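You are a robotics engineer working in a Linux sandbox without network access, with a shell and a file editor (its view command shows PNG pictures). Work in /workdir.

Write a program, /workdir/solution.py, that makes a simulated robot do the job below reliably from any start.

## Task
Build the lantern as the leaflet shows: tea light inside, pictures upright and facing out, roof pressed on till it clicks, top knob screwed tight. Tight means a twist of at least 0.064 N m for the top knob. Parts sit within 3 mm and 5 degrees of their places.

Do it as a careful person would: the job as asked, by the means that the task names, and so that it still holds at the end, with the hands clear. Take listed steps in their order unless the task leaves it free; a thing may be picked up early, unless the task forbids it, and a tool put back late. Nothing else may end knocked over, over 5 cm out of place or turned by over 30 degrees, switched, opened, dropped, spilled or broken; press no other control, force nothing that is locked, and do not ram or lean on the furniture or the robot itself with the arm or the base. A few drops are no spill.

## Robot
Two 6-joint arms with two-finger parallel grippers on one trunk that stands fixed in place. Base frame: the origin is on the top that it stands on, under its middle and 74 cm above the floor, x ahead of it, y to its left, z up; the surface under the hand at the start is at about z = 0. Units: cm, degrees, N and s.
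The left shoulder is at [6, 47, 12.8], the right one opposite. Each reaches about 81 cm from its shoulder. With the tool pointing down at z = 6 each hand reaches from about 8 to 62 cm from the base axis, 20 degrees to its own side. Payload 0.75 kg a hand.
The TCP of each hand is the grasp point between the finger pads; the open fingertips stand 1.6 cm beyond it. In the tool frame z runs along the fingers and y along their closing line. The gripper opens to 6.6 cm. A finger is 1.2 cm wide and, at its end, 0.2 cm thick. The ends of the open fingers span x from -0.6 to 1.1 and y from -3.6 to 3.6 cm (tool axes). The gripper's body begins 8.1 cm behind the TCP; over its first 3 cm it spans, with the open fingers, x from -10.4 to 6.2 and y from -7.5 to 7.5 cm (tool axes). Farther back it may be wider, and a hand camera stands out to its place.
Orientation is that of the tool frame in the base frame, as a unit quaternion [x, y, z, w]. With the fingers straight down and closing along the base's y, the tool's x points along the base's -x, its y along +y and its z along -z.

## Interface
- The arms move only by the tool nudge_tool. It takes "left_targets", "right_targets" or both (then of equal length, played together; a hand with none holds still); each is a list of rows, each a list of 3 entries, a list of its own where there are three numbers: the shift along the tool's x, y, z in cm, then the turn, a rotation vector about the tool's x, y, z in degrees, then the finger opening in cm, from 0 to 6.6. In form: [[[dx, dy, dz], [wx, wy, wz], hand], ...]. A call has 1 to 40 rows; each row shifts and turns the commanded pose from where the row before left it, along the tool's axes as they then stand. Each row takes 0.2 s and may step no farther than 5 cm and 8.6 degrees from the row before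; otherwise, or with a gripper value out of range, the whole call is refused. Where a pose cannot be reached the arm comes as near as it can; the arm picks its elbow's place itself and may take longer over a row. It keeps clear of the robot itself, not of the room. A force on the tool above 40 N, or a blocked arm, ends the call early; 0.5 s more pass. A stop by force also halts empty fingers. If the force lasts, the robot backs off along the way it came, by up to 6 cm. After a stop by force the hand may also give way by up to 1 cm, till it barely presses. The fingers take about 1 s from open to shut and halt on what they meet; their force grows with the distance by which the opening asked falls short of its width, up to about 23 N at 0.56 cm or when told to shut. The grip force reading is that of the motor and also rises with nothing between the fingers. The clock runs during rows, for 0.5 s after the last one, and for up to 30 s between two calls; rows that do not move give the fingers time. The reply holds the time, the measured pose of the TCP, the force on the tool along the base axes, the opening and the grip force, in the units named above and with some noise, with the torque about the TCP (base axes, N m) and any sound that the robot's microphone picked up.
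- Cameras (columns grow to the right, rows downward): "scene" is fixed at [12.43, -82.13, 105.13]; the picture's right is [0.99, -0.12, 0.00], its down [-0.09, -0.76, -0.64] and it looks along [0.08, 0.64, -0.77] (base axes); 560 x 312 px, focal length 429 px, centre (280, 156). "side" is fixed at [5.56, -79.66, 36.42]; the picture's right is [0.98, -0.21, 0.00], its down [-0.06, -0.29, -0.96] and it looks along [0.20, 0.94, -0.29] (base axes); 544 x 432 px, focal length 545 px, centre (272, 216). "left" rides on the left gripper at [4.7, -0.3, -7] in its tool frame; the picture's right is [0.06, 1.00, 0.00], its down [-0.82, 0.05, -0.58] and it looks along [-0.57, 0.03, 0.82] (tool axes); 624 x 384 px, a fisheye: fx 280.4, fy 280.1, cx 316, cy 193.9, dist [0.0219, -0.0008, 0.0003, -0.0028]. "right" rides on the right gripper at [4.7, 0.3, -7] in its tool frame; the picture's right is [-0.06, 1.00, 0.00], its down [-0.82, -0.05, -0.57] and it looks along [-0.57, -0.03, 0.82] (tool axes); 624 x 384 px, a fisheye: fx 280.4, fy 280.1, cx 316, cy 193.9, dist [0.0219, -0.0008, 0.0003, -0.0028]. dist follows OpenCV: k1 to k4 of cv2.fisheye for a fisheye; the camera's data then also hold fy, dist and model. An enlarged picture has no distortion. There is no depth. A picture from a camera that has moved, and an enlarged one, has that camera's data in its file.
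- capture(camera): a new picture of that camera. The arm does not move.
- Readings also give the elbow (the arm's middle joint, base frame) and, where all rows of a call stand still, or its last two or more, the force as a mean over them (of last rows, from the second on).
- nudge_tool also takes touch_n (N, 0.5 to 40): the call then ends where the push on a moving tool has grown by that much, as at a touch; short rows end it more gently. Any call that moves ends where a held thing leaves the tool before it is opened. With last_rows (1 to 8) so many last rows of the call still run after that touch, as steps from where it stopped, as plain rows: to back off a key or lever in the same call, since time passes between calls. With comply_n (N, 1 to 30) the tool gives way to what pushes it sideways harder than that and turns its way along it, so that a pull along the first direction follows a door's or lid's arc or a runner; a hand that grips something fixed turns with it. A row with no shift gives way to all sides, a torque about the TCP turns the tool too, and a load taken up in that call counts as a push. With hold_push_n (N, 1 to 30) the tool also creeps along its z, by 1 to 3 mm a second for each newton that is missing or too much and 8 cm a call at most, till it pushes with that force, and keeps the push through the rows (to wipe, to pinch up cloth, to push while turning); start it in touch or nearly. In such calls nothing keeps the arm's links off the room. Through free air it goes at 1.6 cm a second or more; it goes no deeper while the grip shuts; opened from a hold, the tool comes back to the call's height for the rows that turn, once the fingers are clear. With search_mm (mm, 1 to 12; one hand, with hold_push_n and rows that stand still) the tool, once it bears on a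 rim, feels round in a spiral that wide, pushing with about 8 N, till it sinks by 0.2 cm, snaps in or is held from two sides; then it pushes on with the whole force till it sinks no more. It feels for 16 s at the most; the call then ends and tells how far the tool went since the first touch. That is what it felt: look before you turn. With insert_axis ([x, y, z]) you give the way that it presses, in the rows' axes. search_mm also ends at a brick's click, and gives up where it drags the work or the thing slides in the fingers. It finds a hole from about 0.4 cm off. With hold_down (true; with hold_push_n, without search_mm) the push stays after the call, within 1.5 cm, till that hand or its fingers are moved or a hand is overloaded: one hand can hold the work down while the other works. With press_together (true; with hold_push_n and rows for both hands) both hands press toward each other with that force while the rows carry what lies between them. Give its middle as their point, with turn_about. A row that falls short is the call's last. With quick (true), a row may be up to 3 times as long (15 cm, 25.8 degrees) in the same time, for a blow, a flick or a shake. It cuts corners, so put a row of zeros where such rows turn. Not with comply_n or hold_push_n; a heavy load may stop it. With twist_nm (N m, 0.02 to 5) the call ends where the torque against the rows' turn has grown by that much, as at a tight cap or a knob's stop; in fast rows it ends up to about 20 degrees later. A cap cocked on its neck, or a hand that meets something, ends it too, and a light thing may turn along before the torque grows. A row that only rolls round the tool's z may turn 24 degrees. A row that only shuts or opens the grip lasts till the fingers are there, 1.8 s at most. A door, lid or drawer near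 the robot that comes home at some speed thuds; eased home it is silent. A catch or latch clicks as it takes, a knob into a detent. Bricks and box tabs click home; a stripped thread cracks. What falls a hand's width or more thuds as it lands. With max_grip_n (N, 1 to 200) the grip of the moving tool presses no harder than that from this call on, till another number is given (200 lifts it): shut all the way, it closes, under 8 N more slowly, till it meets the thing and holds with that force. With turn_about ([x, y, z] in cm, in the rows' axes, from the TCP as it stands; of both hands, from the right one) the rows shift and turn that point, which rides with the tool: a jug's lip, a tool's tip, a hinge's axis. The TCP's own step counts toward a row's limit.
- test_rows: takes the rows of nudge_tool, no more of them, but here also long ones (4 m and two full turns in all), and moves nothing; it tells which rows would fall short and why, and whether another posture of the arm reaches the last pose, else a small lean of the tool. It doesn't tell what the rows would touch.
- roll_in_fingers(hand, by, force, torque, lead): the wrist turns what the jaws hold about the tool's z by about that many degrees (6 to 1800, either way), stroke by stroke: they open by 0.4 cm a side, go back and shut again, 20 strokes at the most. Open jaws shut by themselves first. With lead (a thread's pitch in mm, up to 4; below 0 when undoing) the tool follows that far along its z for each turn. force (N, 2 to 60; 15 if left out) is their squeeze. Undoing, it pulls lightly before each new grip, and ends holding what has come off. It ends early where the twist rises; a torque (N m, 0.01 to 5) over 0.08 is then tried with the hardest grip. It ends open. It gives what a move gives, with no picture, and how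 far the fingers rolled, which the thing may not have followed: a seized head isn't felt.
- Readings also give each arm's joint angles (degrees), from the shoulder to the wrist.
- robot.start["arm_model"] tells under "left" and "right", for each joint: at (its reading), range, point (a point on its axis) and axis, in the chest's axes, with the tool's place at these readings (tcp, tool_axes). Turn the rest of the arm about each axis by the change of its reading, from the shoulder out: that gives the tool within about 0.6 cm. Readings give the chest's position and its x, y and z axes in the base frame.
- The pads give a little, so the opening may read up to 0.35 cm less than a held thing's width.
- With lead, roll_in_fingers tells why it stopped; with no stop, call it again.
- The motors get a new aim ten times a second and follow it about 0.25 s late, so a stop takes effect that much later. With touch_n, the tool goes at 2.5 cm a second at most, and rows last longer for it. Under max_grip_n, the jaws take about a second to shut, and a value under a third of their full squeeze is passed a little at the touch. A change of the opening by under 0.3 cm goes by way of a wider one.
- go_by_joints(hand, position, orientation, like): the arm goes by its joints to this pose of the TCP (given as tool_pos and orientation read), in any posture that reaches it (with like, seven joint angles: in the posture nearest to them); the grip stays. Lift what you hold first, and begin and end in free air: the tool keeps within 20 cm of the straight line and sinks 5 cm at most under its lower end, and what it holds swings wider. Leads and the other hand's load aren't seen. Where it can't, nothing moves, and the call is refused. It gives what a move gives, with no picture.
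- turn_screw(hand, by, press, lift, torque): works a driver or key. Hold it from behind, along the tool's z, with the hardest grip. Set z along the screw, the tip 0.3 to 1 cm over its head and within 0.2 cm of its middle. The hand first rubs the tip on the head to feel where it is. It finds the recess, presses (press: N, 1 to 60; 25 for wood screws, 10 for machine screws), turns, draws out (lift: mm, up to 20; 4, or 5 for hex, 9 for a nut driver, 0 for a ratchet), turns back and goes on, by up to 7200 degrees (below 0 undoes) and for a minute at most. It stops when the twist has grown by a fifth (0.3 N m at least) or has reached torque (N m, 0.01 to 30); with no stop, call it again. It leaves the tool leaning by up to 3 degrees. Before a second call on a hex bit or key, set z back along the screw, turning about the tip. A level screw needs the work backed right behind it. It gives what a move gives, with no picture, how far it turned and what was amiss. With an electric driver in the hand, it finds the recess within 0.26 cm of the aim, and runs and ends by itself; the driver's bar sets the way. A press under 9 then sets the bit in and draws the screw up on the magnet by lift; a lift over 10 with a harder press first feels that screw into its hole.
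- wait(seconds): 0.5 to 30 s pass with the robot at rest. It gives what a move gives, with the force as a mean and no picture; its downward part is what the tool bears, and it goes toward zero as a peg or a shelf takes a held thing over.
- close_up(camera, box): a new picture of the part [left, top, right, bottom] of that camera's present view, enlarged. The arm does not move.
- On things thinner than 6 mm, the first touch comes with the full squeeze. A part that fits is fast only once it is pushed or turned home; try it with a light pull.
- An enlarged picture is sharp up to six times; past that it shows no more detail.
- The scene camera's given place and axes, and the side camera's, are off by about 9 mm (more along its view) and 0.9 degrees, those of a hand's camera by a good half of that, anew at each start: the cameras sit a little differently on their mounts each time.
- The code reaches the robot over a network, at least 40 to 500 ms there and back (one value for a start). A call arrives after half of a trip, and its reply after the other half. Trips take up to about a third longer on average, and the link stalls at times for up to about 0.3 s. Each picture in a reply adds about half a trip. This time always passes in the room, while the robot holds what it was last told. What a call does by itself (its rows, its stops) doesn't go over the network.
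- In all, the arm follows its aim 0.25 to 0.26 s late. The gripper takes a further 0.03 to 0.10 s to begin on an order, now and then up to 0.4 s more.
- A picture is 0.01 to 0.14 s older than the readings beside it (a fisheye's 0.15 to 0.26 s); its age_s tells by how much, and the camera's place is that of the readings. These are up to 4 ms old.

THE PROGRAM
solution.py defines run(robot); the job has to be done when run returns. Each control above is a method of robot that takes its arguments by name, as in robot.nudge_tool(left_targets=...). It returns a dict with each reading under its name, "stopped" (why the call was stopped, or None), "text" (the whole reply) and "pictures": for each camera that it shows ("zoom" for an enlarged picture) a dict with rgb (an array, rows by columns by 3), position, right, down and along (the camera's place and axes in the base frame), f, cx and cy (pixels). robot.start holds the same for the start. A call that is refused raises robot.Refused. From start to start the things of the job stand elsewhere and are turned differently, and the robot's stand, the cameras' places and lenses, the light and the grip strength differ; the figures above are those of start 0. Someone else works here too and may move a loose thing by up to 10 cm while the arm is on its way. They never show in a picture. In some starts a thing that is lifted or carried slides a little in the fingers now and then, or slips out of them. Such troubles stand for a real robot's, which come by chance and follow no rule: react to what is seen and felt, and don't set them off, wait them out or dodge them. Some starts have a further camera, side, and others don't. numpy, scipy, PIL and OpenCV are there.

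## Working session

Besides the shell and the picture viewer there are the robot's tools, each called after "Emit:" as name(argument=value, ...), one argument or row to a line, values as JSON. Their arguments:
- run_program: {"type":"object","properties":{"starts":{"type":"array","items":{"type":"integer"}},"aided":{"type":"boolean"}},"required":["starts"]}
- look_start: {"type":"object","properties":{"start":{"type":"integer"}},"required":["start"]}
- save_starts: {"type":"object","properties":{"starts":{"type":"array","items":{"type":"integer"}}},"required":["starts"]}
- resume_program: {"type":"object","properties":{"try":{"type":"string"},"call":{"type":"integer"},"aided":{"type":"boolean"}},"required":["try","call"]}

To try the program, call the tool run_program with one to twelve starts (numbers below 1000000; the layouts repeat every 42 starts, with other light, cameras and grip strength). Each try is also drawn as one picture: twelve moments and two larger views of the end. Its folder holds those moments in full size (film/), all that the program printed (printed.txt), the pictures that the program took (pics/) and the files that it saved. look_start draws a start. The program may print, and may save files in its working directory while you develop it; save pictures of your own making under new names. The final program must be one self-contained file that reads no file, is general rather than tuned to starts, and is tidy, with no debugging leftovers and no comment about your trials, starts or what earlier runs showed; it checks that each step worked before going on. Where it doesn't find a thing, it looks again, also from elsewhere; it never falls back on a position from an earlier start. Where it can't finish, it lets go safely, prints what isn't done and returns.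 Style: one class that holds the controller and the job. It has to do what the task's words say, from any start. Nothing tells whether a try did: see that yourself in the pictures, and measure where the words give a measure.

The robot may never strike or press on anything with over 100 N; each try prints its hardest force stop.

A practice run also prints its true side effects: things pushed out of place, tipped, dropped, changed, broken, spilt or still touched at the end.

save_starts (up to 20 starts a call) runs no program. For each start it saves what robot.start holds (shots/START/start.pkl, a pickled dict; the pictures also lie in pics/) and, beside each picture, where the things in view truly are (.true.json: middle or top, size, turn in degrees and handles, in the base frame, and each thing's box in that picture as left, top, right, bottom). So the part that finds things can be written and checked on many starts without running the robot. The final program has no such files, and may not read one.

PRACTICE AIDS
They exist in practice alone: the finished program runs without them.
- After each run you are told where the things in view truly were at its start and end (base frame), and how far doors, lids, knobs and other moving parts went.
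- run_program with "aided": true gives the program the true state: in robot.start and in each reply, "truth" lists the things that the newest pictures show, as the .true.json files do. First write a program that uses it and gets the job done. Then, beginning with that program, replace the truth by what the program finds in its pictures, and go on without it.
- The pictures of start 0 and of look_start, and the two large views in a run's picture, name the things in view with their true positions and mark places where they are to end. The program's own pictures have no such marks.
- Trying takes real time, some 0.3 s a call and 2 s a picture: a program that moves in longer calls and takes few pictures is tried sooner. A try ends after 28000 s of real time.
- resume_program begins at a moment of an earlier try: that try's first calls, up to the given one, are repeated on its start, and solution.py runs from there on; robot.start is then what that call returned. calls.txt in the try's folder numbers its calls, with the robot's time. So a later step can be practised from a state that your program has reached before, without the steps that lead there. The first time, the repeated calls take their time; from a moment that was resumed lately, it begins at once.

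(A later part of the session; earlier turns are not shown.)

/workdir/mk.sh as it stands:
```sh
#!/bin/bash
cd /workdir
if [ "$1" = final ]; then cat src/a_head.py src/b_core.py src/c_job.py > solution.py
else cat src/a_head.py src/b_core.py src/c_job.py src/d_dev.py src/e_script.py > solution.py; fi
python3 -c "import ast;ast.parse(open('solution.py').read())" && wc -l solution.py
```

```bash
cd /workdir && cat src/a_head.py
```

```text
"""Builds the lantern: tea light, four picture panels, roof and top knob.

The arms' readings are too coarse for the grooves, so one Kalman filter holds the joint errors,
the camera mounts and the pose of every part, and is fed by fitting solid models of the parts to
the edges in the pictures. One hand works while the other one's camera watches from the side.
Lengths are in cm, poses are 4 x 4 matrices, twists are (shift, rotation vector in radians).
"""
import re
from itertools import permutations, product
from types import SimpleNamespace as Record

import cv2
import numpy as np
from numpy.linalg import inv, norm
from scipy.spatial import ConvexHull
from scipy.spatial.transform import Rotation

DEG = np.pi / 180


# ---------------------------------------------------------------- poses and arm kinematics

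def exp(twist):
    pose = np.eye(4)
    pose[:3, :3] = cv2.Rodrigues(np.array(twist[3:], float))[0]
    pose[:3, 3] = twist[:3]
    return pose


def log(pose):
    return np.r_[pose[:3, 3], Rotation.from_matrix(pose[:3, :3]).as_rotvec()]


def shift(x=0.0, y=0.0, z=0.0):
    return exp([x, y, z, 0, 0, 0])


def turn(x=0.0, y=0.0, z=0.0):
    return exp([0, 0, 0, x * DEG, y * DEG, z * DEG])


def rigid(position, rotation):
    return exp(np.r_[position, rotation.as_rotvec()])


def apply(pose, points):
    return points @ pose[:3, :3].T + pose[:3, 3]


def adjoint(pose):
    """Matrix that takes a twist in the pose's own axes to the axes that the pose is given in."""
    axes = pose[:3, :3]
    return np.block([[axes, np.cross(pose[:3, 3], axes.T).T], [np.zeros((3, 3)), axes]])


def downward(yaw, lean=0.0):
    """Tool pointing down, its camera facing yaw; lean swings the fingers the way it faces."""
    return turn(z=yaw) @ turn(y=180 - lean)


def forward(arm, angles):
    """Tool pose, the twist of each joint (as columns) and a point on each joint's axis."""
    pose, points, axes = np.eye(4), np.empty((6, 3)), np.empty((6, 3))
    for i, (point, axis) in enumerate(zip(arm.points, arm.axes)):
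        points[i], axes[i] = apply(pose, point), pose[:3, :3] @ axis
        joint = np.eye(4)
        joint[:3, :3] = cv2.Rodrigues(axis * (angles[i] - arm.zero[i]))[0]
        joint[:3, 3] = point - joint[:3, :3] @ point
        pose = pose @ joint
    return pose @ arm.tool, np.r_[np.cross(points, axes).T, axes.T], points


def inverse(arm, goal, angles):
    """Joint angles next to the given ones that put the tool at goal, or None."""
    weights = np.array([1, 1, 1, 20, 20, 20.0])
    for _ in range(20):
        pose, twists, _ = forward(arm, angles)
        back = inv(pose)
        error = log(back @ goal) * weights
        if norm(error) < 2e-3:
            return angles
        slope = adjoint(back) @ twists * weights[:, None]
        step = np.linalg.solve(slope.T @ slope + 0.01 * np.eye(6), slope.T @ error)
        angles = angles + np.clip(step, -0.5, 0.5)
    return None


def levers(arm, angles):
    """How hard the hand's weight pulls at each joint; about 1 at the shoulder."""
    pose, twists, _ = forward(arm, angles)
    x, y, _ = apply(pose, np.array([0, 0, -8.0]))
    return twists.T @ [0, 0, -1, -y, x, 0] / 30


# ---------------------------------------------------------------- solid models of the parts

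BLACK, GREY, ORANGE, WHITE, RED, BRASS, BENCH = range(7)
UNKNOWN, HIDDEN = -1, -2


def box(x, y, z):
    return np.array(list(product(x, y, z)), float)


def square(*levels):
    return np.concatenate([box((-half, half), (-half, half), [z]) for half, z in levels])


def lathe(*levels, sides=24):
    angles = np.arange(sides) * 2 * np.pi / sides
    return np.array([[r * np.cos(a), r * np.sin(a), z] for r, z in levels for a in angles])


def rim(x, y, z, count=24):
    """Points along a level rectangle."""
    points = lathe((1, 0), sides=count)
    return points / np.abs(points).max(1, keepdims=True) * [x, y, 0] + [0, 0, z]


def model(*solids, probes=(), yaws=(0,), turned=False):
    """A part made of convex (corners, colour) solids, with sample points along its edges.

    probes are (colour, points) by which the part is spotted on the bench at any of the yaws.
    A turned part is round, so that no picture tells its yaw.
    """
    planes, samples = [], []
    for corners, _ in solids:
        hull = ConvexHull(corners)
        faces = hull.equations
        face = (np.abs(faces[:, None] - faces).max(2) < 1e-5).argmax(1)
        planes.append(faces[np.unique(face)])
        for i, neighbours in enumerate(hull.neighbors):
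            for opposite, j in enumerate(neighbours):
                if j > i and face[i] != face[j]:
                    a, b = corners[np.delete(hull.simplices[i], opposite)]
                    length = norm(b - a)
                    count = int(np.ceil(4 * np.sqrt(length)))
                    samples += [np.r_[a + (k + 0.5) / count * (b - a), (b - a) / length,
                                      faces[i, :3], faces[j, :3]] for k in range(count)]
    points, runs, front, back = np.split(np.array(samples), 4, axis=1)
    corners = np.concatenate([corners for corners, _ in solids])
    middle = (corners.min(0) + corners.max(0)) / 2
    return Record(planes=np.concatenate(planes), first=np.cumsum([0] + [len(p) for p in planes[:-1]]),
                  colours=np.array([colour for _, colour in solids]), points=points, runs=runs,
                  front=front, back=back, middle=middle, radius=norm(corners - middle, axis=1).max(),
                  corners=corners, probes=probes, yaws=yaws, turned=turned)


FLOOR, POST_TOP, GROOVE = 1.78, 9.8, 3.83
PANEL_HEIGHT = 7.9
QUARTERS = (0, 90, 180, 270)
POST = (((3.47, 4.4), (3.47, 4.4)), ((4.04, 4.4), (3.04, 3.47)),
        ((3.04, 3.47), (4.04, 4.4)), ((3.04, 3.62), (3.04, 3.62)))
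LANTERN = square((4.4, 0.39), (4.4, POST_TOP))
# The frame is modelled as one with the fixed nest that it stands in.
FRAME = model((square((6.19, 0), (6.19, 0.39)), GREY),
              *[(apply(turn(z=yaw), box((4.47, 4.97), (-4.97, 4.97), (0.39, 1.15))), GREY) for yaw in QUARTERS],
              (square((4.4, 0.39), (4.4, FLOOR)), BLACK), (lathe((2.27, FLOOR), (2.27, 2.25)), BLACK),
              *[(box(x, y, (FLOOR, POST_TOP)) * [a, b, 1], BLACK)
                for x, y in POST for a in (1, -1) for b in (1, -1)],
              probes=((BLACK, np.r_[rim(1, 1, FLOOR, 8), rim(3.3, 3.3, FLOOR)]),
                      (GREY, rim(5.5, 5.5, 0.4)), (BENCH, rim(7.2, 7.2, 0))), yaws=range(-45, 45, 15))
RACK = model((box((-1.98, 1.98), (-8.93, 8.93), (0, 0.4)), ORANGE),
             *[(box(x, (-8.55, 8.55), (0.4, 2.1)), ORANGE) for x in ((-0.7, -0.2), (0.2, 0.7))],
             probes=((ORANGE, box((-1, 0, 1), np.linspace(-8, 8, 9), [0.6])),
                     (BENCH, np.r_[rim(3.2, 10.2, 0), box((-1, 0, 1), (-10, 10), [0])])),
             yaws=range(-90, 90, 10))
PANEL = model((box((-0.15, 0.15), (-3.4, 3.4), (0, PANEL_HEIGHT)), WHITE))
FACE = box([0], np.linspace(-2.6, 2.6, 14), np.linspace(2.8, 7, 11))
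LIGHT = model((lathe((1.85, 0), (1.85, 1.76)), WHITE),
              (lathe((0.27, 1.76), (0.53, 2.54), (0.34, 3.32), (0.03, 4), sides=12), BRASS),
              probes=((WHITE, lathe((1.2, 1.3), sides=12)), (BENCH, lathe((3.3, 0.9), sides=16))), turned=True)
ROOF = model((square((4.9, 0), (4.9, 0.9)), RED), (square((4.74, 0.9), (1.48, 2.79)), RED),
             (square((1.48, 2.79), (1.48, 4.5)), RED), (lathe((0.36, 4.5), (0.36, 5.5), sides=12), RED),
             probes=((RED, np.r_[rim(1, 1, 2, 8), rim(4.1, 4.1, 0.6)]), (BENCH, rim(6, 6, 0.4))),
             yaws=range(-45, 45, 15))
KNOB = model((lathe((1.29, 0), (1.29, 1.11), (0.45, 1.79)), BRASS),
             (lathe((0.45, 1.79), (0.81, 2.45), (0.6, 3.02), (0.1, 3.4), sides=16), BRASS),
             probes=((BRASS, lathe((0.6, 0.9), sides=8)), (BENCH, lathe((2.7, 0.9), sides=16))), turned=True)
LEAFLET = model((np.r_[box((0, 19), (-21, 21), [0]), box([13.5], (-21, 21), [26.5])], UNKNOWN),
                probes=((WHITE, box([0.7], np.linspace(-20, 20, 15), [1.4])),
                        (BENCH, box([-1.5], np.linspace(-20, 20, 15), [0])),
                        (BENCH, box([1], (-25, -23, 23, 25), [0]))), yaws=range(-45, 46, 4))
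TRUNK = model((lathe((4.8, 0), (4.8, 9), sides=12), HIDDEN),
              (np.r_[lathe((3, 9), sides=12), lathe((3, 70), sides=12) - [15, 0, 0]], HIDDEN))
COLUMN = model((lathe((8, 0), (6, 17), sides=12), HIDDEN))

# The fingers in tool axes, shut: as they are, and padded for masking them out of pictures.
PINCH = np.array([0.35, 0, 1.56])
FINGER = np.r_[box((-0.16, 0.88), (-0.02, 0.01), [1.56]), box((-2.18, 2), (0.56, 2.48), [-4])]
PADDED = np.r_[box((-0.5, 1.15), (-0.15, 0.3), [1.8]), box((-2.8, 2.6), (0.3, 3.2), (-4, -6.3))]
MASKS = {side: model((PADDED * [1, side, 1], HIDDEN)) for side in (1, -1)}
HAND_MASK = model((box((-3, 3), (-7.7, 7.7), (-13, -6.3)), HIDDEN), (box((-10.6, 6.4), (-3, 3), (-22, -6.3)), HIDDEN))
# Spheres (x, y, z, radius) in tool axes that cover a finger and the rest of the hand.
FINGER_BALLS = np.array([[0.35, 0.1, 1.05, 0.55], [0.3, 0.5, -0.3, 0.9], [0.2, 0.9, -2.2, 1.5],
                         [0, 1.3, -5, 2.2]])
HAND_BALLS = np.array([[0, y, -10.6, 3] for y in (-5, -2.5, 0, 2.5, 5)] + [
    [-7.6, 0, -11, 3.2], [-4, 0, -13, 3], [4.7, 0, -7.6, 1.6], [0, 0, -15, 4], [0, 0, -20, 5]])


def distance(thing, points):
    """Rough signed distance from each point to a placed model."""
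    planes = thing.model.planes
    heights = apply(inv(thing.pose), points) @ planes[:, :3].T + planes[:, 3]
    return np.maximum.reduceat(heights, thing.model.first, 1).min(1)


# ---------------------------------------------------------------- pictures

# Ranges of brightness, red against blue and green against both, with the bench as the reference.
PALETTE = np.array([[(-3, -0.45), (-0.3, 0.25), (-0.1, 0.1)],
                    [(-0.5, 0.45), (-0.2, 0.15), (-0.1, 0.1)],
                    [(-1.5, 0.6), (0.9, 3), (-0.25, 0.3)],
                    [(-0.35, 1.2), (-0.15, 0.35), (-0.1, 0.12)],
                    [(-2, 0.6), (0.35, 3), (-1, -0.15)],
                    [(-1.2, 0.8), (0.5, 3), (0.2, 1)],
                    [(-0.7, 0.4), (-0.6, -0.24), (-0.1, 0.1)]], np.float32)
LEEWAY = np.array([0.15, 0.08, 0.06], np.float32)
BENCH_RGB = np.array([95, 118, 145], np.float32)
GRID = box(np.arange(-15, 62, 0.75), np.arange(-62, 65, 0.75), [0])


def make_view(picture, gain):
    """A picture with its lens, balanced on the bench's blue (by gain where too little shows)."""
    rgb = picture["rgb"].astype(np.float32)
    pixels = rgb[::4, ::4].reshape(-1, 3)
    blue = pixels[(pixels[:, 2] > 1.15 * pixels[:, 0]) & (pixels[:, 2] > 55)]
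    if len(blue) > 0.1 * len(pixels):
        gain = BENCH_RGB / np.median(blue, 0)
    smooth = cv2.GaussianBlur(rgb * gain, (0, 0), 0.7)
    red, green, blue = np.log(smooth + 15).transpose(2, 0, 1)
    tones = np.dstack([(red + green + blue) / 3 - np.log(BENCH_RGB + 15).mean(), red - blue,
                       green - (red + blue) / 2])
    axes = Rotation.from_matrix(np.c_[picture["right"], picture["down"], picture["along"]])
    return Record(pose=rigid(picture["position"], axes), smooth=smooth, tones=tones, gain=gain,
                  focal=np.array([picture["f"], picture.get("fy", picture["f"])]),
                  centre=np.array([picture["cx"], picture["cy"]]) - 0.5, maps={},
                  fisheye=picture["dist"] if picture.get("model") == "fisheye" else None,
                  size=np.array(rgb.shape[1::-1]))


def bend(view, angle):
    return np.polyval(np.r_[view.fisheye[::-1], 1], angle ** 2)


def project(view, points):
    local = (points - view.pose[:3, 3]) @ view.pose[:3, :3]
    flat, depth = local[..., :2], local[..., 2:]
    if view.fisheye is None:
        return view.centre + view.focal * flat / np.maximum(depth, 1e-3)
    radius = norm(flat, axis=-1, keepdims=True) + 1e-9
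    angle = np.minimum(np.arctan2(radius, depth), 1.5)
    return view.centre + view.focal * flat * angle * bend(view, angle) / radius


def rays(view, pixels):
    flat = (pixels - view.centre) / view.focal
    radius = norm(flat, axis=1, keepdims=True) + 1e-9
    angle = np.arctan(radius)
    if view.fisheye is not None:
        for _ in range(5):
            angle = radius / bend(view, angle)
    return np.c_[flat / radius * np.sin(angle), np.cos(angle)] @ view.pose[:3, :3].T


def likeness(tones, colour):
    excess = tones - np.clip(tones, PALETTE[colour, :, 0], PALETTE[colour, :, 1])
    return np.exp(-0.5 * ((excess / LEEWAY) ** 2).sum(-1))


def colour_map(view, colour):
    if colour not in view.maps:
        view.maps[colour] = likeness(view.tones, colour)
    return view.maps[colour]


def lookup(image, pixels, outside=0.0):
    column, row = np.rint(np.moveaxis(pixels, -1, 0)).astype(int)
    inside = (column >= 0) & (row >= 0) & (column < image.shape[1]) & (row < image.shape[0])
    return np.where(inside, image[row * inside, column * inside], outside)


def spot(views, part):
    """(score, pose) of the places on the bench whose colours suit the part, best first."""
    def seen(colour, points):
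        pixels = [project(view, points) for view in views]
        shown, bench = (np.max([lookup(colour_map(view, c), at, outside) for view, at in zip(views, pixels)], 0)
                        for c, outside in ((colour, 0.3), (BENCH, 0.0)))
        return shown if colour == BENCH else shown * (1 - bench)

    colour, points = part.probes[0]
    near = GRID[seen(colour, GRID + points.mean(0)) > 0.35]
    scores = np.ones((len(part.yaws), len(near)))
    for score, yaw in zip(scores, part.yaws):
        for colour, points in part.probes:
            alive = score > 0.3
            score[alive] *= seen(colour, near[alive, None] + apply(turn(z=yaw), points)).mean(1)
    found = []
    while scores.size and scores.max() > 0.3 and len(found) < 4:
        i, j = np.unravel_index(scores.argmax(), scores.shape)
        found.append((scores[i, j], shift(*near[j]) @ turn(z=part.yaws[i])))
        scores[:, norm(near - near[j], axis=1) < part.radius + 1] = 0
    return found


def cast(things, origin, directions):
    """Depth, colour, face normal and index of the thing that each ray meets first."""
    count = len(directions)
    depth, normal = np.full(count, np.inf), np.zeros((count, 3))
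    colour, owner = np.full(count, UNKNOWN), np.full(count, -1)
    for index, thing in enumerate(things):
        part = thing.model
        middle = apply(thing.pose, part.middle) - origin
        close = np.flatnonzero((directions @ middle) ** 2 > middle @ middle - part.radius ** 2)
        if not len(close):
            continue
        normals = part.planes[:, :3] @ thing.pose[:3, :3].T
        rate = directions[close] @ normals.T + 1e-12
        reach = -(normals @ (origin - thing.pose[:3, 3]) + part.planes[:, 3]) / rate
        entries = np.where(rate < 0, reach, -np.inf)
        enter = np.maximum.reduceat(entries, part.first, 1)
        leave = np.minimum.reduceat(np.where(rate > 0, reach, np.inf), part.first, 1)
        enter[(enter > leave) | (enter < 0)] = np.inf
        nearest = enter.min(1)
        wins = nearest < depth[close]
        hit = close[wins]
        depth[hit], owner[hit], colour[hit] = nearest[wins], index, part.colours[enter[wins].argmin(1)]
        normal[hit] = normals[(entries[wins] == nearest[wins, None]).argmax(1)]
    return depth, colour, normal, owner


def outline(view, part, pose, others):
    """The part's visible edge points, their normals in the picture and the colours on both sides."""
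    things = [Record(model=part, pose=pose)] + others
    origin = view.pose[:3, 3]
    sight = part.points - apply(inv(pose), origin)
    front, back = (part.front * sight).sum(1) < 0, (part.back * sight).sum(1) < 0
    pixels = project(view, apply(pose, part.points))
    run = project(view, apply(pose, part.points + 0.01 * part.runs)) - pixels
    keep = ((front != back) | (front & ((part.front * part.back).sum(1) < 0.85)))
    keep &= (pixels > 4).all(1) & (pixels < view.size - 5).all(1)
    keep &= norm(run, axis=1) * norm(sight, axis=1) > 0.002 * view.focal[0]
    pixels, run, far = pixels[keep], run[keep], norm(sight[keep], axis=1)
    across = run[:, ::-1] * [-1, 1] / norm(run, axis=1, keepdims=True)
    depth = cast(things, origin, sight[keep] @ pose[:3, :3].T / far[:, None])[0]
    left_depth, left, left_face, left_owner = cast(things, origin, rays(view, pixels - 1.5 * across))
    right_depth, right, right_face, right_owner = cast(things, origin, rays(view, pixels + 1.5 * across))
    seen = (depth > far - 0.05) & ((left_owner == 0) | (right_owner == 0))
    seen &= (left != HIDDEN) & (right != HIDDEN)
    seen &= (left != right) | ((left_face * right_face).sum(1) < 0.9) | (np.maximum(left_depth, right_depth) > far + 2)
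    return Record(points=part.points[keep][seen], across=across[seen], left=left[seen], right=right[seen])


def pixel_slopes(view, part, pose, points):
    """Pixels of a part's points, and how they move with a twist of the part."""
    pixels = project(view, apply(pose, points))
    twists = np.diag([1, 1, 1, 1, 1, not part.turned])
    moved = [project(view, apply(pose @ exp(1e-4 * twist), points)) for twist in twists]
    return pixels, (np.stack(moved, 2) - pixels[..., None]) / 1e-4


def side_likeness(tones, colour, opposite):
    """How well tones suit one side of an edge; an unknown side is bench, or unlike the other side."""
    own = likeness(tones, np.where(colour == UNKNOWN, BENCH, colour)[:, None])
    unlike = 0.6 - 0.3 * likeness(tones, opposite[:, None])
    return np.where((colour == UNKNOWN)[:, None], np.maximum(own, unlike), own)


def edge_peaks(view, edge, pixels, reach):
    """Offsets and weights of the colour steps along each edge point's normal."""
    gap = 4 if view.fisheye is not None else 6
    steps = np.arange(-2 * reach - gap, 2 * reach + gap + 1) / 2
    x, y = (pixels[:, None] + steps[:, None] * edge.across[:, None]).astype(np.float32).transpose(2, 0, 1)
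    tones, smooth = (cv2.remap(image, x, y, cv2.INTER_LINEAR, borderMode=cv2.BORDER_REPLICATE)
                     for image in (view.tones, view.smooth))
    slope = norm(smooth[:, gap + 2:2 - gap] - smooth[:, gap - 2:-2 - gap], axis=2)
    before, after = np.roll(slope, 1, 1), np.roll(slope, -1, 1)
    peak = (slope >= before) & (slope > after)
    peak[:, [0, -1]] = False
    fraction = 0.5 * (before - after) / np.minimum(before - 2 * slope + after, -1e-6)
    left, right = tones[:, :-2 * gap], tones[:, 2 * gap:]
    weight = peak * np.clip((norm(left - right, axis=2) - 0.05) / 0.2, 0, 1) * np.clip(slope / 8, 0, 1)
    weight *= 0.05 + side_likeness(left, edge.left, edge.right)
    weight *= 0.05 + side_likeness(right, edge.right, edge.left)
    return steps[gap:-gap] + 0.5 * np.clip(fraction, -0.5, 0.5), weight


def rough_fit(view, part, pose, others, prior):
    """Twist of the part that best matches the colours, by a grid over what is least certain."""
    twist, root, span = np.zeros(6), np.linalg.cholesky(prior), 3.0
    while True:
        edge = outline(view, part, pose @ exp(twist), others)
        border = np.flatnonzero(edge.left != edge.right)
        if len(border) < 8:
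            return twist
        border = border[::len(border) // 150 + 1]
        pixels, slopes = pixel_slopes(view, part, pose @ exp(twist), edge.points[border])
        _, spread, axes = np.linalg.svd(slopes.reshape(-1, 6) @ root / np.sqrt(len(border)), False)
        if span * spread[0] < 5:
            return twist
        step = max(span * spread[0] / 10, 1.5)
        counts = (np.minimum(span * spread[0], 3 * spread[:3]) / step).astype(int)
        grid = box(*[np.arange(-n, n + 1) * step / s for n, s in zip(counts, spread)])
        tries = grid @ axes[:3] @ root.T
        moved = pixels + np.einsum("nak,tk->tna", slopes, tries)
        score = np.ones(moved.shape[:2])
        for sign, sides, opposites in ((-1, edge.left, edge.right), (1, edge.right, edge.left)):
            beside = moved + sign * (1 + 0.6 * step) * edge.across[border]
            for colour, opposite in set(zip(sides[border], opposites[border])):
                image = colour_map(view, BENCH if colour == UNKNOWN else colour)
                if colour == UNKNOWN:
                    image = np.maximum(image, 0.6 - 0.3 * colour_map(view, opposite))
                these = (sides[border] == colour) & (opposites[border] == opposite)
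                score[:, these] *= lookup(cv2.GaussianBlur(image, (0, 0), 0.4 * step), beside[:, these], 0.4)
        unlikely = (np.linalg.solve(root, (twist + tries).T) ** 2).sum(0)
        twist = twist + tries[(score.mean(1) - 0.004 * unlikely).argmax()]
        span /= 5


def fit(view, part, pose, others, prior):
    """Twist that lays the part's edges on the picture's, its covariance and the share of them found."""
    twist, stiffness = rough_fit(view, part, pose, others, prior), inv(prior)
    far = norm(apply(pose, part.middle) - view.pose[:3, 3])
    blur = max(0.8 * max(1, view.focal[0] / 600) ** 0.5, 0.028 * view.focal[0] / max(far, 10))
    for stage, width in enumerate(blur * np.array([6, 5, 4, 3, 2.5, 2, 1.5, 1.2, 1, 1, 1])):
        if stage % 4 == 0:
            edge = outline(view, part, pose @ exp(twist), others)
        border = edge.left != edge.right
        if border.sum() < 8:
            return twist, prior, 0.0
        pixels, slopes = pixel_slopes(view, part, pose @ exp(twist), edge.points)
        slopes = np.einsum("nak,na->nk", slopes, edge.across)
        widths = np.minimum(width, blur + 1.5 * np.sqrt((slopes @ prior * slopes).sum(1)))
        offsets, weights = edge_peaks(view, edge, pixels, int(3 * width + 2))
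        weights = weights * np.exp(-0.5 * (offsets / widths[:, None]) ** 2)
        total = weights.sum(1) + 1e-9
        found = total / (total + 0.15)
        trust = found * np.where(border, 1, 0.4) / widths ** 2 * min(1, 120 / len(pixels))
        curvature = slopes.T @ (slopes * trust[:, None]) + stiffness
        pull = slopes.T @ (trust * (weights * offsets).sum(1) / total) - stiffness @ twist
        twist = twist + np.linalg.solve(curvature, pull)
    return twist, inv(curvature), found[border].mean() / 0.88
```

```bash
cd /workdir && cat src/d_dev.py src/e_script.py; ./mk.sh
```

```text
# ================================================================ development only
import pickle, time, os, sys, traceback
np.set_printoptions(suppress=True, linewidth=200, precision=2)
def tw(T): x = log(T); return np.r_[x[:3], x[3:] / DEG]
class Tap:
    def __init__(s, robot): s.robot = robot; s.start = robot.start; s.Refused = robot.Refused; s.n = 0; s.tape = [('start', {}, robot.start)]; s.truth = None; s.last = robot.start
    def __getattr__(s, name):
        def call(**kw):
            r = getattr(s.robot, name)(**kw); s.n += 1
            s.tape.append((name, kw, {k: ({c: {a: b for a, b in p.items() if a != 'rgb'} for c, p in v.items()} if k == 'pictures' else v) for k, v in r.items()}))
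            if 'clock' in r: s.last = r
            if r.get('truth'): s.truth = r['truth']
            extra = [l for l in r['text'].split('\n') if not l.startswith(('left_', 'right_', 'chest', 'clock', 'taken')) and 'joints allow' not in l and 'of its own' not in l]
            if extra or r['stopped']: print(f'  [{s.n}] {name}:', r['stopped'], ' | '.join(extra)[:400])
            return r
        return call
_fit = fit; LAST = {}
def fit(view, part, pose, others, prior):
    out = _fit(view, part, pose, others, prior); LAST.update(out=out, pose=pose @ exp(out[0]), others=others, prior=prior, cam=view.pose); return out
class Dev(LanternBuilder):
    shots = []; quiet = False
    def look(s, arm, *a, **k):
        v = super().look(arm, *a, **k); v.n = s.robot.n; v.marks = []; Dev.shots.append(Record(n=v.n, name=arm.name, im=np.clip(v.smooth, 0, 255).astype(np.uint8), marks=v.marks)); return v
    def match(s, view, thing, *a, **k):
        ok = super().match(view, thing, *a, **k); t, c, sup = LAST['out']
        if sup > 0:
            keep = view.pose; view.pose = LAST['cam']
            e = outline(view, thing.model, LAST['pose'], LAST['others']); view.marks.append((project(view, apply(LAST['pose'], e.points)), ok)); view.pose = keep
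            if not s.quiet or not ok: print(f'   m[{view.n}] {view.arm.name[0]} f{view.focal[0]:.0f} {thing.name:9s} {"ok" if ok else "NO"} sup {sup:.2f} n {len(e.points)} chi {t @ np.linalg.solve(LAST["prior"], t):.0f}', np.r_[t[:3], t[3:] / DEG])
        return ok
    def read_picture(s, view, panel):
        n = s.robot.n; super().read_picture(view, panel)
        if s.robot.n > n: print('   PIC', panel.pose[:2, 3], 'near side' if view.pose[0, 3] < panel.pose[0, 3] else 'far side', round(panel.evidence, 1), '+' if panel.pose[0, 0] > 0 else '-')
    def route(s, arm, angles):
        p, sp = super().route(arm, angles)
        if sp < -0.4: print('  route spare', arm.name, round(sp, 1))
        return p, sp
    def steer(s, arm, anchor, target, rise, *a):
        super().steer(arm, anchor, target, rise, *a); o = s.offset(arm, anchor, target)
        if not s.quiet: print(f'    st[{s.robot.n}] {rise:5.2f} off', np.r_[o[:3], o[3:] / DEG], 'lag', (arm.aim - arm.read)[:3, 3], 'F', s.robot.last[arm.name + '_wrist_force'], arm.opening)
    count = None
    def steps_left(s):
        left = super().steps_left()
        if len(left) != s.count: s.count = len(left); s.keep(f's{9 - len(left)}'); s.truth()
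        return left
    def truth(s, only=''):
        for t in s.robot.truth or []:
            if only in t['name'] and 'leaflet' not in t['name']: print('   TRUE', t['name'], t.get('centre'), 'yaw', t.get('yaw'), 'tilt', t.get('tilt'))
    def attempt(s, step, *a):
        def go():
            try: step(*a)
            except Exception: print('   ' + traceback.format_exc().replace('\n', '\n   ')[-900:]); raise
        return super().attempt(go)
    def back_off(s, arm):
        if arm is s.arms[0]: s.keep(f'b{s.robot.n}'); s.truth()
        super().back_off(arm)
    def press_roof(s, arm):
        print(f'## [{s.robot.n}] press_roof'); super().press_roof(arm)
    def grasp(s, arm, thing, grip):
        print(f'## [{s.robot.n}] grasp', thing.name, arm.name, 'at', tw(thing.pose), 'grip', tw(grip)); super().grasp(arm, thing, grip)
    def set_down(s, arm, place):
        print(f'## [{s.robot.n}] set_down', tw(place)); super().set_down(arm, place)
    def look_out(s, arm, pose):
        print(f'## [{s.robot.n}] look_out', arm.name, pose[:3, 3]); return super().look_out(arm, pose)
    def line_up(s, arm, seat):
        print(f'## [{s.robot.n}] line_up'); super().line_up(arm, seat)
    def watch(s, arm, thing):
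        ok = super().watch(arm, thing); print(f'   W[{s.robot.n}]', thing.name, ok, tw(inv(s.frame.pose @ thing.goal) @ thing.pose), 'hand', tw(inv(arm.pose) @ thing.pose)[:3], (inv(arm.pose) @ thing.pose)[:3, 2] / DEG); return ok
    def leave(s, arm, *a):
        print(f'## [{s.robot.n}] leave', tw(inv(s.frame.pose @ arm.load.goal) @ arm.load.pose)); super().leave(arm, *a)
    def stroke(s, arm, *a):
        e = lambda: apply(inv(s.roof.pose) @ arm.pose, PINCH * [0, 0, 1]); n = len(s.twists)
        print(f'## [{s.robot.n}] stroke knob', tw(inv(s.roof.pose) @ s.knob.pose)[:5], 'tips', e(), 'lag', (arm.aim - arm.read)[:3, 3]); super().stroke(arm, *a)
        print('     twists', *[round(t * 100) for t in s.twists[n:]], 'tips', e(), 'tight', s.tight); s.truth('knob')
    def catch_thread(s, arm):
        print(f'## [{s.robot.n}] catch_thread'); ok = super().catch_thread(arm); print('   caught', ok, round(s.thread_left(), 2)); s.truth('knob'); return ok
    def loosen(s, thing, d):
        if d.max() > 0.0225: print('   WIDE', thing.name)
        super().loosen(thing, d)
    def report(s):
        for t in s.known(): print('   ', t.name, tw(t.pose), np.sqrt(np.diag(s.cov[t.index, t.index]))[:3], *([round(t.evidence, 1), round(getattr(t, 'contrast', -1), 2)] if t.name == 'panel' else []))
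        for a in s.arms: print('   ', a.name, *(a.errors / DEG), a.mount[:3, 3])
    def keep(s, tag):
        print(f'== checkpoint {tag} call {s.robot.n} clock {s.robot.last["clock"]}')
        pickle.dump({k: v for k, v in s.__dict__.items() if k != 'robot'}, open(f'ck_{tag}.pkl', 'wb'))
    def restore(s, f):
        s.__dict__.update(pickle.load(open(f, 'rb')))
        for t in s.panels:
            if t.seat is not None: t.seat = min(PANEL_SEATS, key=lambda p: norm(p - t.seat))
            if hasattr(t, 'goal'): t.goal = min(PANEL_SEATS, key=lambda p: norm(p - t.goal))
        if hasattr(s, 'nest'): s.things = s.things[1:]; del s.nest
        for t, m in zip(s.things, [FRAME, RACK, RACK] + [PANEL] * 4 + [LIGHT, ROOF, KNOB, LEAFLET]): t.model = m
    def dump(s):
        os.makedirs('ov', exist_ok=True)
        for v in Dev.shots:
            im = np.ascontiguousarray((255 * (v.im[..., ::-1] / 255.) ** 0.75).astype(np.uint8))
            for uv, ok in v.marks:
                for u in uv: cv2.circle(im, (int(u[0] * 8), int(u[1] * 8)), 7, (0, 255, 0) if ok else (255, 0, 255), -1, cv2.LINE_AA, 3)
            cv2.imwrite(f'ov/{v.n:04d}_{v.name}.jpg', im, [1, 88])
        if TAPE: pickle.dump(s.robot.tape, open('tape.pkl', 'wb'))
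TAPE = True
def run(robot):
    t0 = time.process_time(); s = Dev.__new__(Dev); tap = Tap(robot); out = sys.stdout; sys.stdout = open('log.txt', 'w', 1)
    try:
        if RESUME: s.robot = tap; s.restore(RESUME[0]); tap.n = RESUME[1]
        else: s.__init__(tap)
        script(s)
    except BaseException as e:
        print(traceback.format_exc())
        if not isinstance(e, Exception): raise
    finally:
        s.dump(); print('calls', tap.n, 'pictures', len(Dev.shots), 'cpu', round(time.process_time() - t0), 'clock', tap.last['clock'])
        sys.stdout.close(); sys.stdout = out
        for l in [l for l in open('log.txt') if l.startswith(('Setback', 'Not done', 'The lantern', 'calls', 'Traceback'))][-8:]: print(l.strip()[:100])
RESUME = None
def script(s):
    s.build(); s.report()
1563 solution.py
```

Emit:
run_program(
  starts=[31,30,26,19,36,37,38,39],
  aided=true,
)

```text
start 31: the program ran to its end; ended at 922 s after 561 calls; force stops 0; side effects: none; picture: runs/033_start31/film.png
truly, at the start (base frame, cm): electric tea light middle [13.0, 18.0, 2.0], turned 82.0 degrees; picture panel middle [29.5, 20.0, 4.4], turned -90.0 degrees; picture panel middle [29.5, 10.0, 4.4], turned -90.0 degrees; picture panel middle [29.5, -20.0, 4.4], turned -90.0 degrees; picture panel middle [29.5, -30.0, 4.4], turned -90.0 degrees; lantern roof middle [12.3, 33.9, 2.8], turned -83.0 degrees; top knob middle [40.2, 12.5, 1.7], turned 17.0 degrees; leaflet middle [50.1, -16.8, 13.3], turned -84.0 degrees; lantern frame middle [24.5, -5.0, 5.1], turned -90.0 degrees
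truly, at the end (base frame, cm): electric tea light middle [24.5, -5.0, 3.8], turned -9.0 degrees; picture panel middle [20.7, -4.9, 5.8], turned -90.0 degrees; picture panel middle [24.6, -1.1, 5.8], turned -180.0 degrees; picture panel middle [24.6, -8.7, 5.8], turned 0.0 degrees; picture panel middle [28.4, -4.9, 5.8], turned 90.0 degrees; lantern roof middle [24.6, -4.9, 11.9], turned 90.0 degrees; top knob middle [24.6, -4.9, 15.7], turned -130.0 degrees; leaflet middle [50.1, -16.8, 13.3], turned -84.0 degrees; lantern frame middle [24.6, -4.9, 5.1], turned -90.0 degrees
Setback: the frame can't be seen in its place
The lantern is built.
calls 561 pictures 119 cpu 58 clock 921.6

start 30: the program ran to its end; ended at 1041 s after 706 calls; force stops 0; side effects: none; picture: runs/033_start30/film.png
truly, at the start (base frame, cm): electric tea light middle [29.7, 21.9, 2.0], turned 7.0 degrees; picture panel middle [24.5, 30.0, 4.4], turned -90.0 degrees; picture panel middle [24.5, 20.0, 4.4], turned -90.0 degrees; picture panel middle [24.5, -10.0, 4.4], turned -90.0 degrees; picture panel middle [24.5, -20.0, 4.4], turned -90.0 degrees; lantern roof middle [33.5, 44.0, 2.8], turned -70.0 degrees; top knob middle [29.6, 10.6, 1.7], turned -118.0 degrees; lantern frame middle [19.5, 5.0, 5.1], turned -90.0 degrees; leaflet middle [46.6, 7.4, 13.3], turned -92.0 degrees; filament spool middle [56.5, 59.0, 3.3], turned 36.0 degrees
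truly, at the end (base frame, cm): electric tea light middle [19.5, 5.1, 3.8], turned -158.0 degrees; picture panel middle [19.5, 8.8, 5.8], turned 180.0 degrees; picture panel middle [23.3, 5.0, 5.8], turned 90.0 degrees; picture panel middle [19.5, 1.2, 5.8], turned 0.0 degrees; picture panel middle [15.7, 5.0, 5.8], turned -90.0 degrees; lantern roof middle [19.5, 5.0, 11.9], turned -91.0 degrees; top knob middle [19.5, 5.0, 15.4], turned 112.0 degrees; stock carton middle [56.5, -49.0, 5.5], turned -85.0 degrees; lantern frame middle [19.5, 5.0, 5.1], turned -90.0 degrees; leaflet middle [46.6, 7.4, 13.3], turned -92.0 degrees
Setback: the tea light is not where it was
Setback: the tea light is not where it was
The lantern is built.
calls 706 pictures 135 cpu 65 clock 1040.5

start 26: the program ran to its end; ended at 1004 s after 648 calls; force stops 0; side effects: none; picture: runs/033_start26/film.png
truly, at the start (base frame, cm): electric tea light middle [37.4, -7.4, 2.0], turned 157.0 degrees; picture panel middle [29.5, 30.0, 4.4], turned -90.0 degrees; picture panel middle [29.5, 20.0, 4.4], turned -90.0 degrees; picture panel middle [29.5, -10.0, 4.4], turned -90.0 degrees; picture panel middle [29.5, -20.0, 4.4], turned -90.0 degrees; lantern roof middle [40.5, 42.8, 2.8], turned -90.0 degrees; top knob middle [11.3, 8.2, 1.7], turned 101.0 degrees; lantern frame middle [24.5, 5.0, 5.1], turned -90.0 degrees; leaflet middle [56.0, 9.4, 13.3], turned -82.0 degrees
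truly, at the end (base frame, cm): electric tea light middle [24.5, 5.0, 3.8], turned -116.0 degrees; picture panel middle [24.5, 8.8, 5.8], turned 179.0 degrees; picture panel middle [28.3, 5.0, 5.8], turned 89.0 degrees; picture panel middle [24.4, 1.2, 5.8], turned -1.0 degrees; picture panel middle [20.7, 5.0, 5.8], turned -91.0 degrees; lantern roof middle [24.5, 5.0, 11.9], turned -91.0 degrees; top knob middle [24.5, 5.0, 15.4], turned 113.0 degrees; lantern frame middle [24.5, 5.0, 5.1], turned -91.0 degrees; stock carton middle [61.5, -49.0, 5.5], turned -85.0 degrees
The lantern is built.
calls 648 pictures 125 cpu 52 clock 1003.6

start 19: the program ran to its end; ended at 841 s after 460 calls; force stops 0; side effects: none; picture: runs/033_start19/film.png
truly, at the start (base frame, cm): electric tea light middle [8.0, 18.5, 2.0], turned -149.0 degrees; picture panel middle [24.5, 35.0, 4.4], turned -90.0 degrees; picture panel middle [24.5, 25.0, 4.4], turned -90.0 degrees; picture panel middle [24.5, -5.0, 4.4], turned -90.0 degrees; picture panel middle [24.5, -15.0, 4.4], turned -90.0 degrees; lantern roof middle [27.3, 47.8, 2.8], turned 150.0 degrees; top knob middle [31.3, 15.1, 1.7], turned 178.0 degrees; stock carton middle [56.5, -44.0, 5.5], turned -85.0 degrees; filament spool middle [56.5, 64.0, 3.3], turned 36.0 degrees; lantern frame middle [19.5, 10.0, 5.1], turned -90.0 degrees
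truly, at the end (base frame, cm): electric tea light middle [19.5, 10.1, 3.8], turned -149.0 degrees; picture panel middle [19.5, 13.9, 5.8], turned -180.0 degrees; picture panel middle [23.3, 10.0, 5.8], turned 90.0 degrees; picture panel middle [19.5, 6.3, 5.8], turned 0.0 degrees; picture panel middle [15.7, 10.0, 5.8], turned -90.0 degrees; lantern roof middle [19.5, 10.0, 11.9], turned -180.0 degrees; top knob middle [19.5, 10.0, 15.9], turned -90.0 degrees; lantern frame middle [19.5, 10.0, 5.1], turned -90.0 degrees; stock carton middle [56.5, -44.0, 5.5], turned -85.0 degrees
Setback: the top knob is not where it was
The lantern is built.
calls 460 pictures 107 cpu 47 clock 840.6

start 36: the program ran to its end; ended at 949 s after 688 calls; force stops 0; side effects: none; picture: runs/033_start36/film.png
truly, at the start (base frame, cm): electric tea light middle [33.0, -0.4, 2.0], turned 114.0 degrees; picture panel middle [24.5, 30.0, 4.4], turned -90.0 degrees; picture panel middle [24.5, 20.0, 4.4], turned -90.0 degrees; picture panel middle [24.5, -10.0, 4.4], turned -90.0 degrees; picture panel middle [24.5, -20.0, 4.4], turned -90.0 degrees; lantern roof middle [11.1, 31.3, 2.8], turned -6.0 degrees; top knob middle [13.3, -23.8, 1.7], turned -41.0 degrees; leaflet middle [49.5, -7.3, 13.3], turned -82.0 degrees; lantern frame middle [19.5, 5.0, 5.1], turned -90.0 degrees; stock carton middle [56.5, -49.0, 5.5], turned -85.0 degrees
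truly, at the end (base frame, cm): electric tea light middle [19.5, 5.1, 3.8], turned -141.0 degrees; picture panel middle [19.6, 8.8, 5.8], turned 180.0 degrees; picture panel middle [23.4, 4.9, 5.8], turned 90.0 degrees; picture panel middle [19.5, 1.2, 5.8], turned 0.0 degrees; picture panel middle [15.8, 5.0, 5.8], turned -90.0 degrees; lantern roof middle [19.5, 5.0, 11.9], turned 89.0 degrees; top knob middle [19.5, 5.0, 15.4], turned -8.0 degrees; lantern frame middle [19.5, 5.0, 5.1], turned -90.0 degrees; stock carton middle [56.5, -49.0, 5.5], turned -85.0 degrees; leaflet middle [49.5, -7.3, 13.3], turned -82.0 degrees
The lantern is built.
calls 688 pictures 128 cpu 60 clock 948.9

start 37: the program ran to its end; ended at 1123 s after 645 calls; force stops 0; side effects: none; picture: runs/033_start37/film.png
truly, at the start (base frame, cm): electric tea light middle [9.2, -6.1, 2.0], turned -93.0 degrees; picture panel middle [29.5, 25.0, 4.4], turned -90.0 degrees; picture panel middle [29.5, 15.0, 4.4], turned -90.0 degrees; picture panel middle [29.5, -15.0, 4.4], turned -90.0 degrees; picture panel middle [29.5, -25.0, 4.4], turned -90.0 degrees; lantern roof middle [16.0, 26.6, 2.8], turned -106.0 degrees; top knob middle [34.6, -10.0, 1.7], turned 63.0 degrees; lantern frame middle [24.5, 0.0, 5.1], turned -90.0 degrees; leaflet middle [53.5, 1.8, 13.3], turned -79.0 degrees; stock carton middle [61.5, -54.0, 5.5], turned -85.0 degrees
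truly, at the end (base frame, cm): electric tea light middle [24.6, 0.1, 3.8], turned -95.0 degrees; picture panel middle [24.5, 3.8, 5.8], turned 179.0 degrees; picture panel middle [28.3, 0.0, 5.8], turned 89.0 degrees; picture panel middle [24.5, -3.8, 5.8], turned -1.0 degrees; picture panel middle [20.7, 0.1, 5.8], turned -91.0 degrees; lantern roof middle [24.5, 0.0, 11.9], turned -1.0 degrees; top knob middle [24.5, 0.0, 15.4], turned 86.0 degrees
The lantern is built.
calls 645 pictures 124 cpu 57 clock 1122.7

start 38: the program ran to its end; ended at 1235 s after 694 calls; force stops 0; side effects: none; picture: runs/033_start38/film.png
truly, at the start (base frame, cm): electric tea light middle [37.7, -4.5, 2.0], turned 124.0 degrees; picture panel middle [29.5, 25.0, 4.4], turned -90.0 degrees; picture panel middle [29.5, 15.0, 4.4], turned -90.0 degrees; picture panel middle [29.5, -15.0, 4.4], turned -90.0 degrees; picture panel middle [29.5, -25.0, 4.4], turned -90.0 degrees; lantern roof middle [6.0, 26.7, 2.8], turned -130.0 degrees; top knob middle [36.2, 7.2, 1.7], turned -148.0 degrees; lantern frame middle [24.5, 0.0, 5.1], turned -90.0 degrees; leaflet middle [54.3, -4.0, 13.3], turned -85.0 degrees
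truly, at the end (base frame, cm): electric tea light middle [24.5, 0.0, 3.8], turned 124.0 degrees; picture panel middle [24.5, 3.8, 5.8], turned 179.0 degrees; picture panel middle [28.3, 0.0, 5.8], turned 89.0 degrees; picture panel middle [24.4, -3.8, 5.8], turned -1.0 degrees; picture panel middle [20.7, 0.1, 5.8], turned -91.0 degrees; lantern roof middle [24.5, 0.0, 11.9], turned -90.0 degrees; top knob middle [24.5, 0.0, 15.4], turned 113.0 degrees
The lantern is built.
calls 694 pictures 121 cpu 54 clock 1235.1

start 39: the program ran to its end; ended at 897 s after 636 calls; force stops 0; side effects: none; picture: runs/033_start39/film.png
truly, at the start (base frame, cm): electric tea light middle [7.0, 14.2, 2.0], turned 45.0 degrees; picture panel middle [29.5, 20.0, 4.4], turned -90.0 degrees; picture panel middle [29.5, 10.0, 4.4], turned -90.0 degrees; picture panel middle [29.5, -20.0, 4.4], turned -90.0 degrees; picture panel middle [29.5, -30.0, 4.4], turned -90.0 degrees; lantern roof middle [14.6, 30.4, 2.8], turned 81.0 degrees; top knob middle [38.7, -20.1, 1.7], turned -75.0 degrees; lantern frame middle [24.5, -5.0, 5.1], turned -90.0 degrees; leaflet middle [55.1, -5.6, 13.3], turned -94.0 degrees; stock carton middle [61.5, -59.0, 5.5], turned -85.0 degrees
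truly, at the end (base frame, cm): electric tea light middle [24.6, -5.0, 3.8], turned -45.0 degrees; picture panel middle [20.7, -5.0, 5.8], turned -91.0 degrees; picture panel middle [24.5, -1.2, 5.8], turned 179.0 degrees; picture panel middle [24.4, -8.8, 5.8], turned -1.0 degrees; picture panel middle [28.3, -5.0, 5.8], turned 89.0 degrees; lantern roof middle [24.5, -5.0, 11.9], turned 179.0 degrees; top knob middle [24.5, -5.0, 15.4], turned 125.0 degrees; lantern frame middle [24.5, -5.0, 5.1], turned -91.0 degrees
The lantern is built.
calls 636 pictures 121 cpu 56 clock 896.9
```

```bash
cd /workdir && for s in 31 19; do echo "=== $s"; grep -E "catch_thread|caught|stroke|twists|TRUE top knob|Setback|heard|press_roof" runs/033_start$s/log.txt | cut -c1-420 | tail -24; done
```

```text
=== 31
   TRUE top knob [40.2, 12.5, 1.7] yaw 17.0 tilt 0
## [409] catch_thread
  [426] nudge_tool: None heard: pop
   caught True 0.78
   TRUE top knob [24.4, -5.0, 16.0] yaw -67.0 tilt 0
   TRUE top knob [24.5, -5.0, 16.0] yaw -66.0 tilt 0
## [433] press_roof
  [443] nudge_tool: None heard: snap
## [459] stroke knob [ 0.01 -0.03  5.3   0.17 -0.28] tips [0.01 0.1  5.21] lag [ 0.03 -0.3  -0.41]
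     twists 5 4 1 5 2 6 0 4 4 tips [-0.05 -0.08  4.95] tight False
   TRUE top knob [24.5, -5.0, 16.0] yaw 24.0 tilt 0
## [481] stroke knob [-0.01 -0.03  5.2  -0.01 -0.21] tips [-0.04  0.02  4.97] lag [-0.11 -0.13 -0.12]
     twists 4 3 1 5 2 6 7 5 3 tips [ 0.07 -0.03  4.72] tight False
   TRUE top knob [24.5, -5.0, 15.9] yaw 115.0 tilt 0
## [504] stroke knob [-0.01 -0.03  5.11  0.01 -0.19] tips [ 0.05 -0.02  5.24] lag [-0.   -0.31  0.71]
     twists 2 6 5 2 3 3 3 4 7 tips [-0.   -0.11  5.07] tight False
   TRUE top knob [24.5, -5.0, 15.8] yaw -154.0 tilt 0
## [526] stroke knob [-0.01 -0.03  5.02 -0.08 -0.24] tips [-0.01 -0.03  5.24] lag [-0.15 -0.19  0.07]
     twists 2 2 7 4 3 5 0 -1 0 tips [ 0.02 -0.07  5.05] tight False
   TRUE top knob [24.5, -5.0, 15.7] yaw -64.0 tilt 0
## [546] stroke knob [ 0.28 -0.19  5.08  1.96 -1.96] tips [ 0.08 -0.05  5.2 ] lag [-0.06 -0.36  0.12]
     twists 7 16 15 16 18 17 19 20 17 tips [-0.06 -0.12  4.74] tight True
   TRUE top knob [24.6, -4.9, 15.7] yaw -130.0 tilt 0
   TRUE top knob [24.6, -4.9, 15.7] yaw -130.0 tilt 0
=== 19
   TRUE top knob [31.3, 15.1, 1.7] yaw 178.0 tilt 0
   TRUE top knob [31.3, 15.1, 1.7] yaw 178.0 tilt 0
   TRUE top knob [31.3, 15.1, 1.7] yaw 178.0 tilt 0
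   TRUE top knob [31.3, 15.1, 1.7] yaw 178.0 tilt 0
   TRUE top knob [31.3, 15.1, 1.7] yaw 178.0 tilt 0
   TRUE top knob [31.3, 15.1, 1.7] yaw 178.0 tilt 0
  [316] nudge_tool: None heard: snap
   TRUE top knob [31.3, 15.1, 1.7] yaw 178.0 tilt 0
Setback: the top knob is not where it was
   TRUE top knob [31.3, 15.1, 1.7] yaw 178.0 tilt 0
## [366] catch_thread
   caught True 0.78
   TRUE top knob [19.5, 10.0, 16.1] yaw -176.0 tilt 0
   TRUE top knob [19.5, 10.0, 16.1] yaw -176.0 tilt 0
## [400] stroke knob [-0.01 -0.01  5.27 -0.05  0.32] tips [ 0.07 -0.06  5.09] lag [-0.22 -0.19  0.16]
     twists 4 7 3 6 4 3 8 5 8 tips [ 0.05 -0.12  4.88] tight False
   TRUE top knob [19.6, 9.9, 16.0] yaw -85.0 tilt 0
## [422] stroke knob [-0.01 -0.01  5.18  0.    0.46] tips [ 0.07 -0.05  5.23] lag [-0.13 -0.11  0.72]
     twists 8 7 12 1 5 7 8 8 10 3 5 -1 tips [ 0.08 -0.06  5.1 ] tight False
   TRUE top knob [19.5, 10.0, 15.9] yaw 5.0 tilt 0
## [446] stroke knob [-0.01 -0.01  5.1  -0.47 -0.73] tips [ 0.05 -0.    5.19] lag [-0.17 -0.21  0.26]
     twists 6 14 15 8 11 8 22 28 tips [0.39 0.01 4.75] tight True
   TRUE top knob [19.5, 9.4, 16.0] yaw -90.0 tilt 2
   TRUE top knob [19.5, 10.0, 15.9] yaw -90.0 tilt 0
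```

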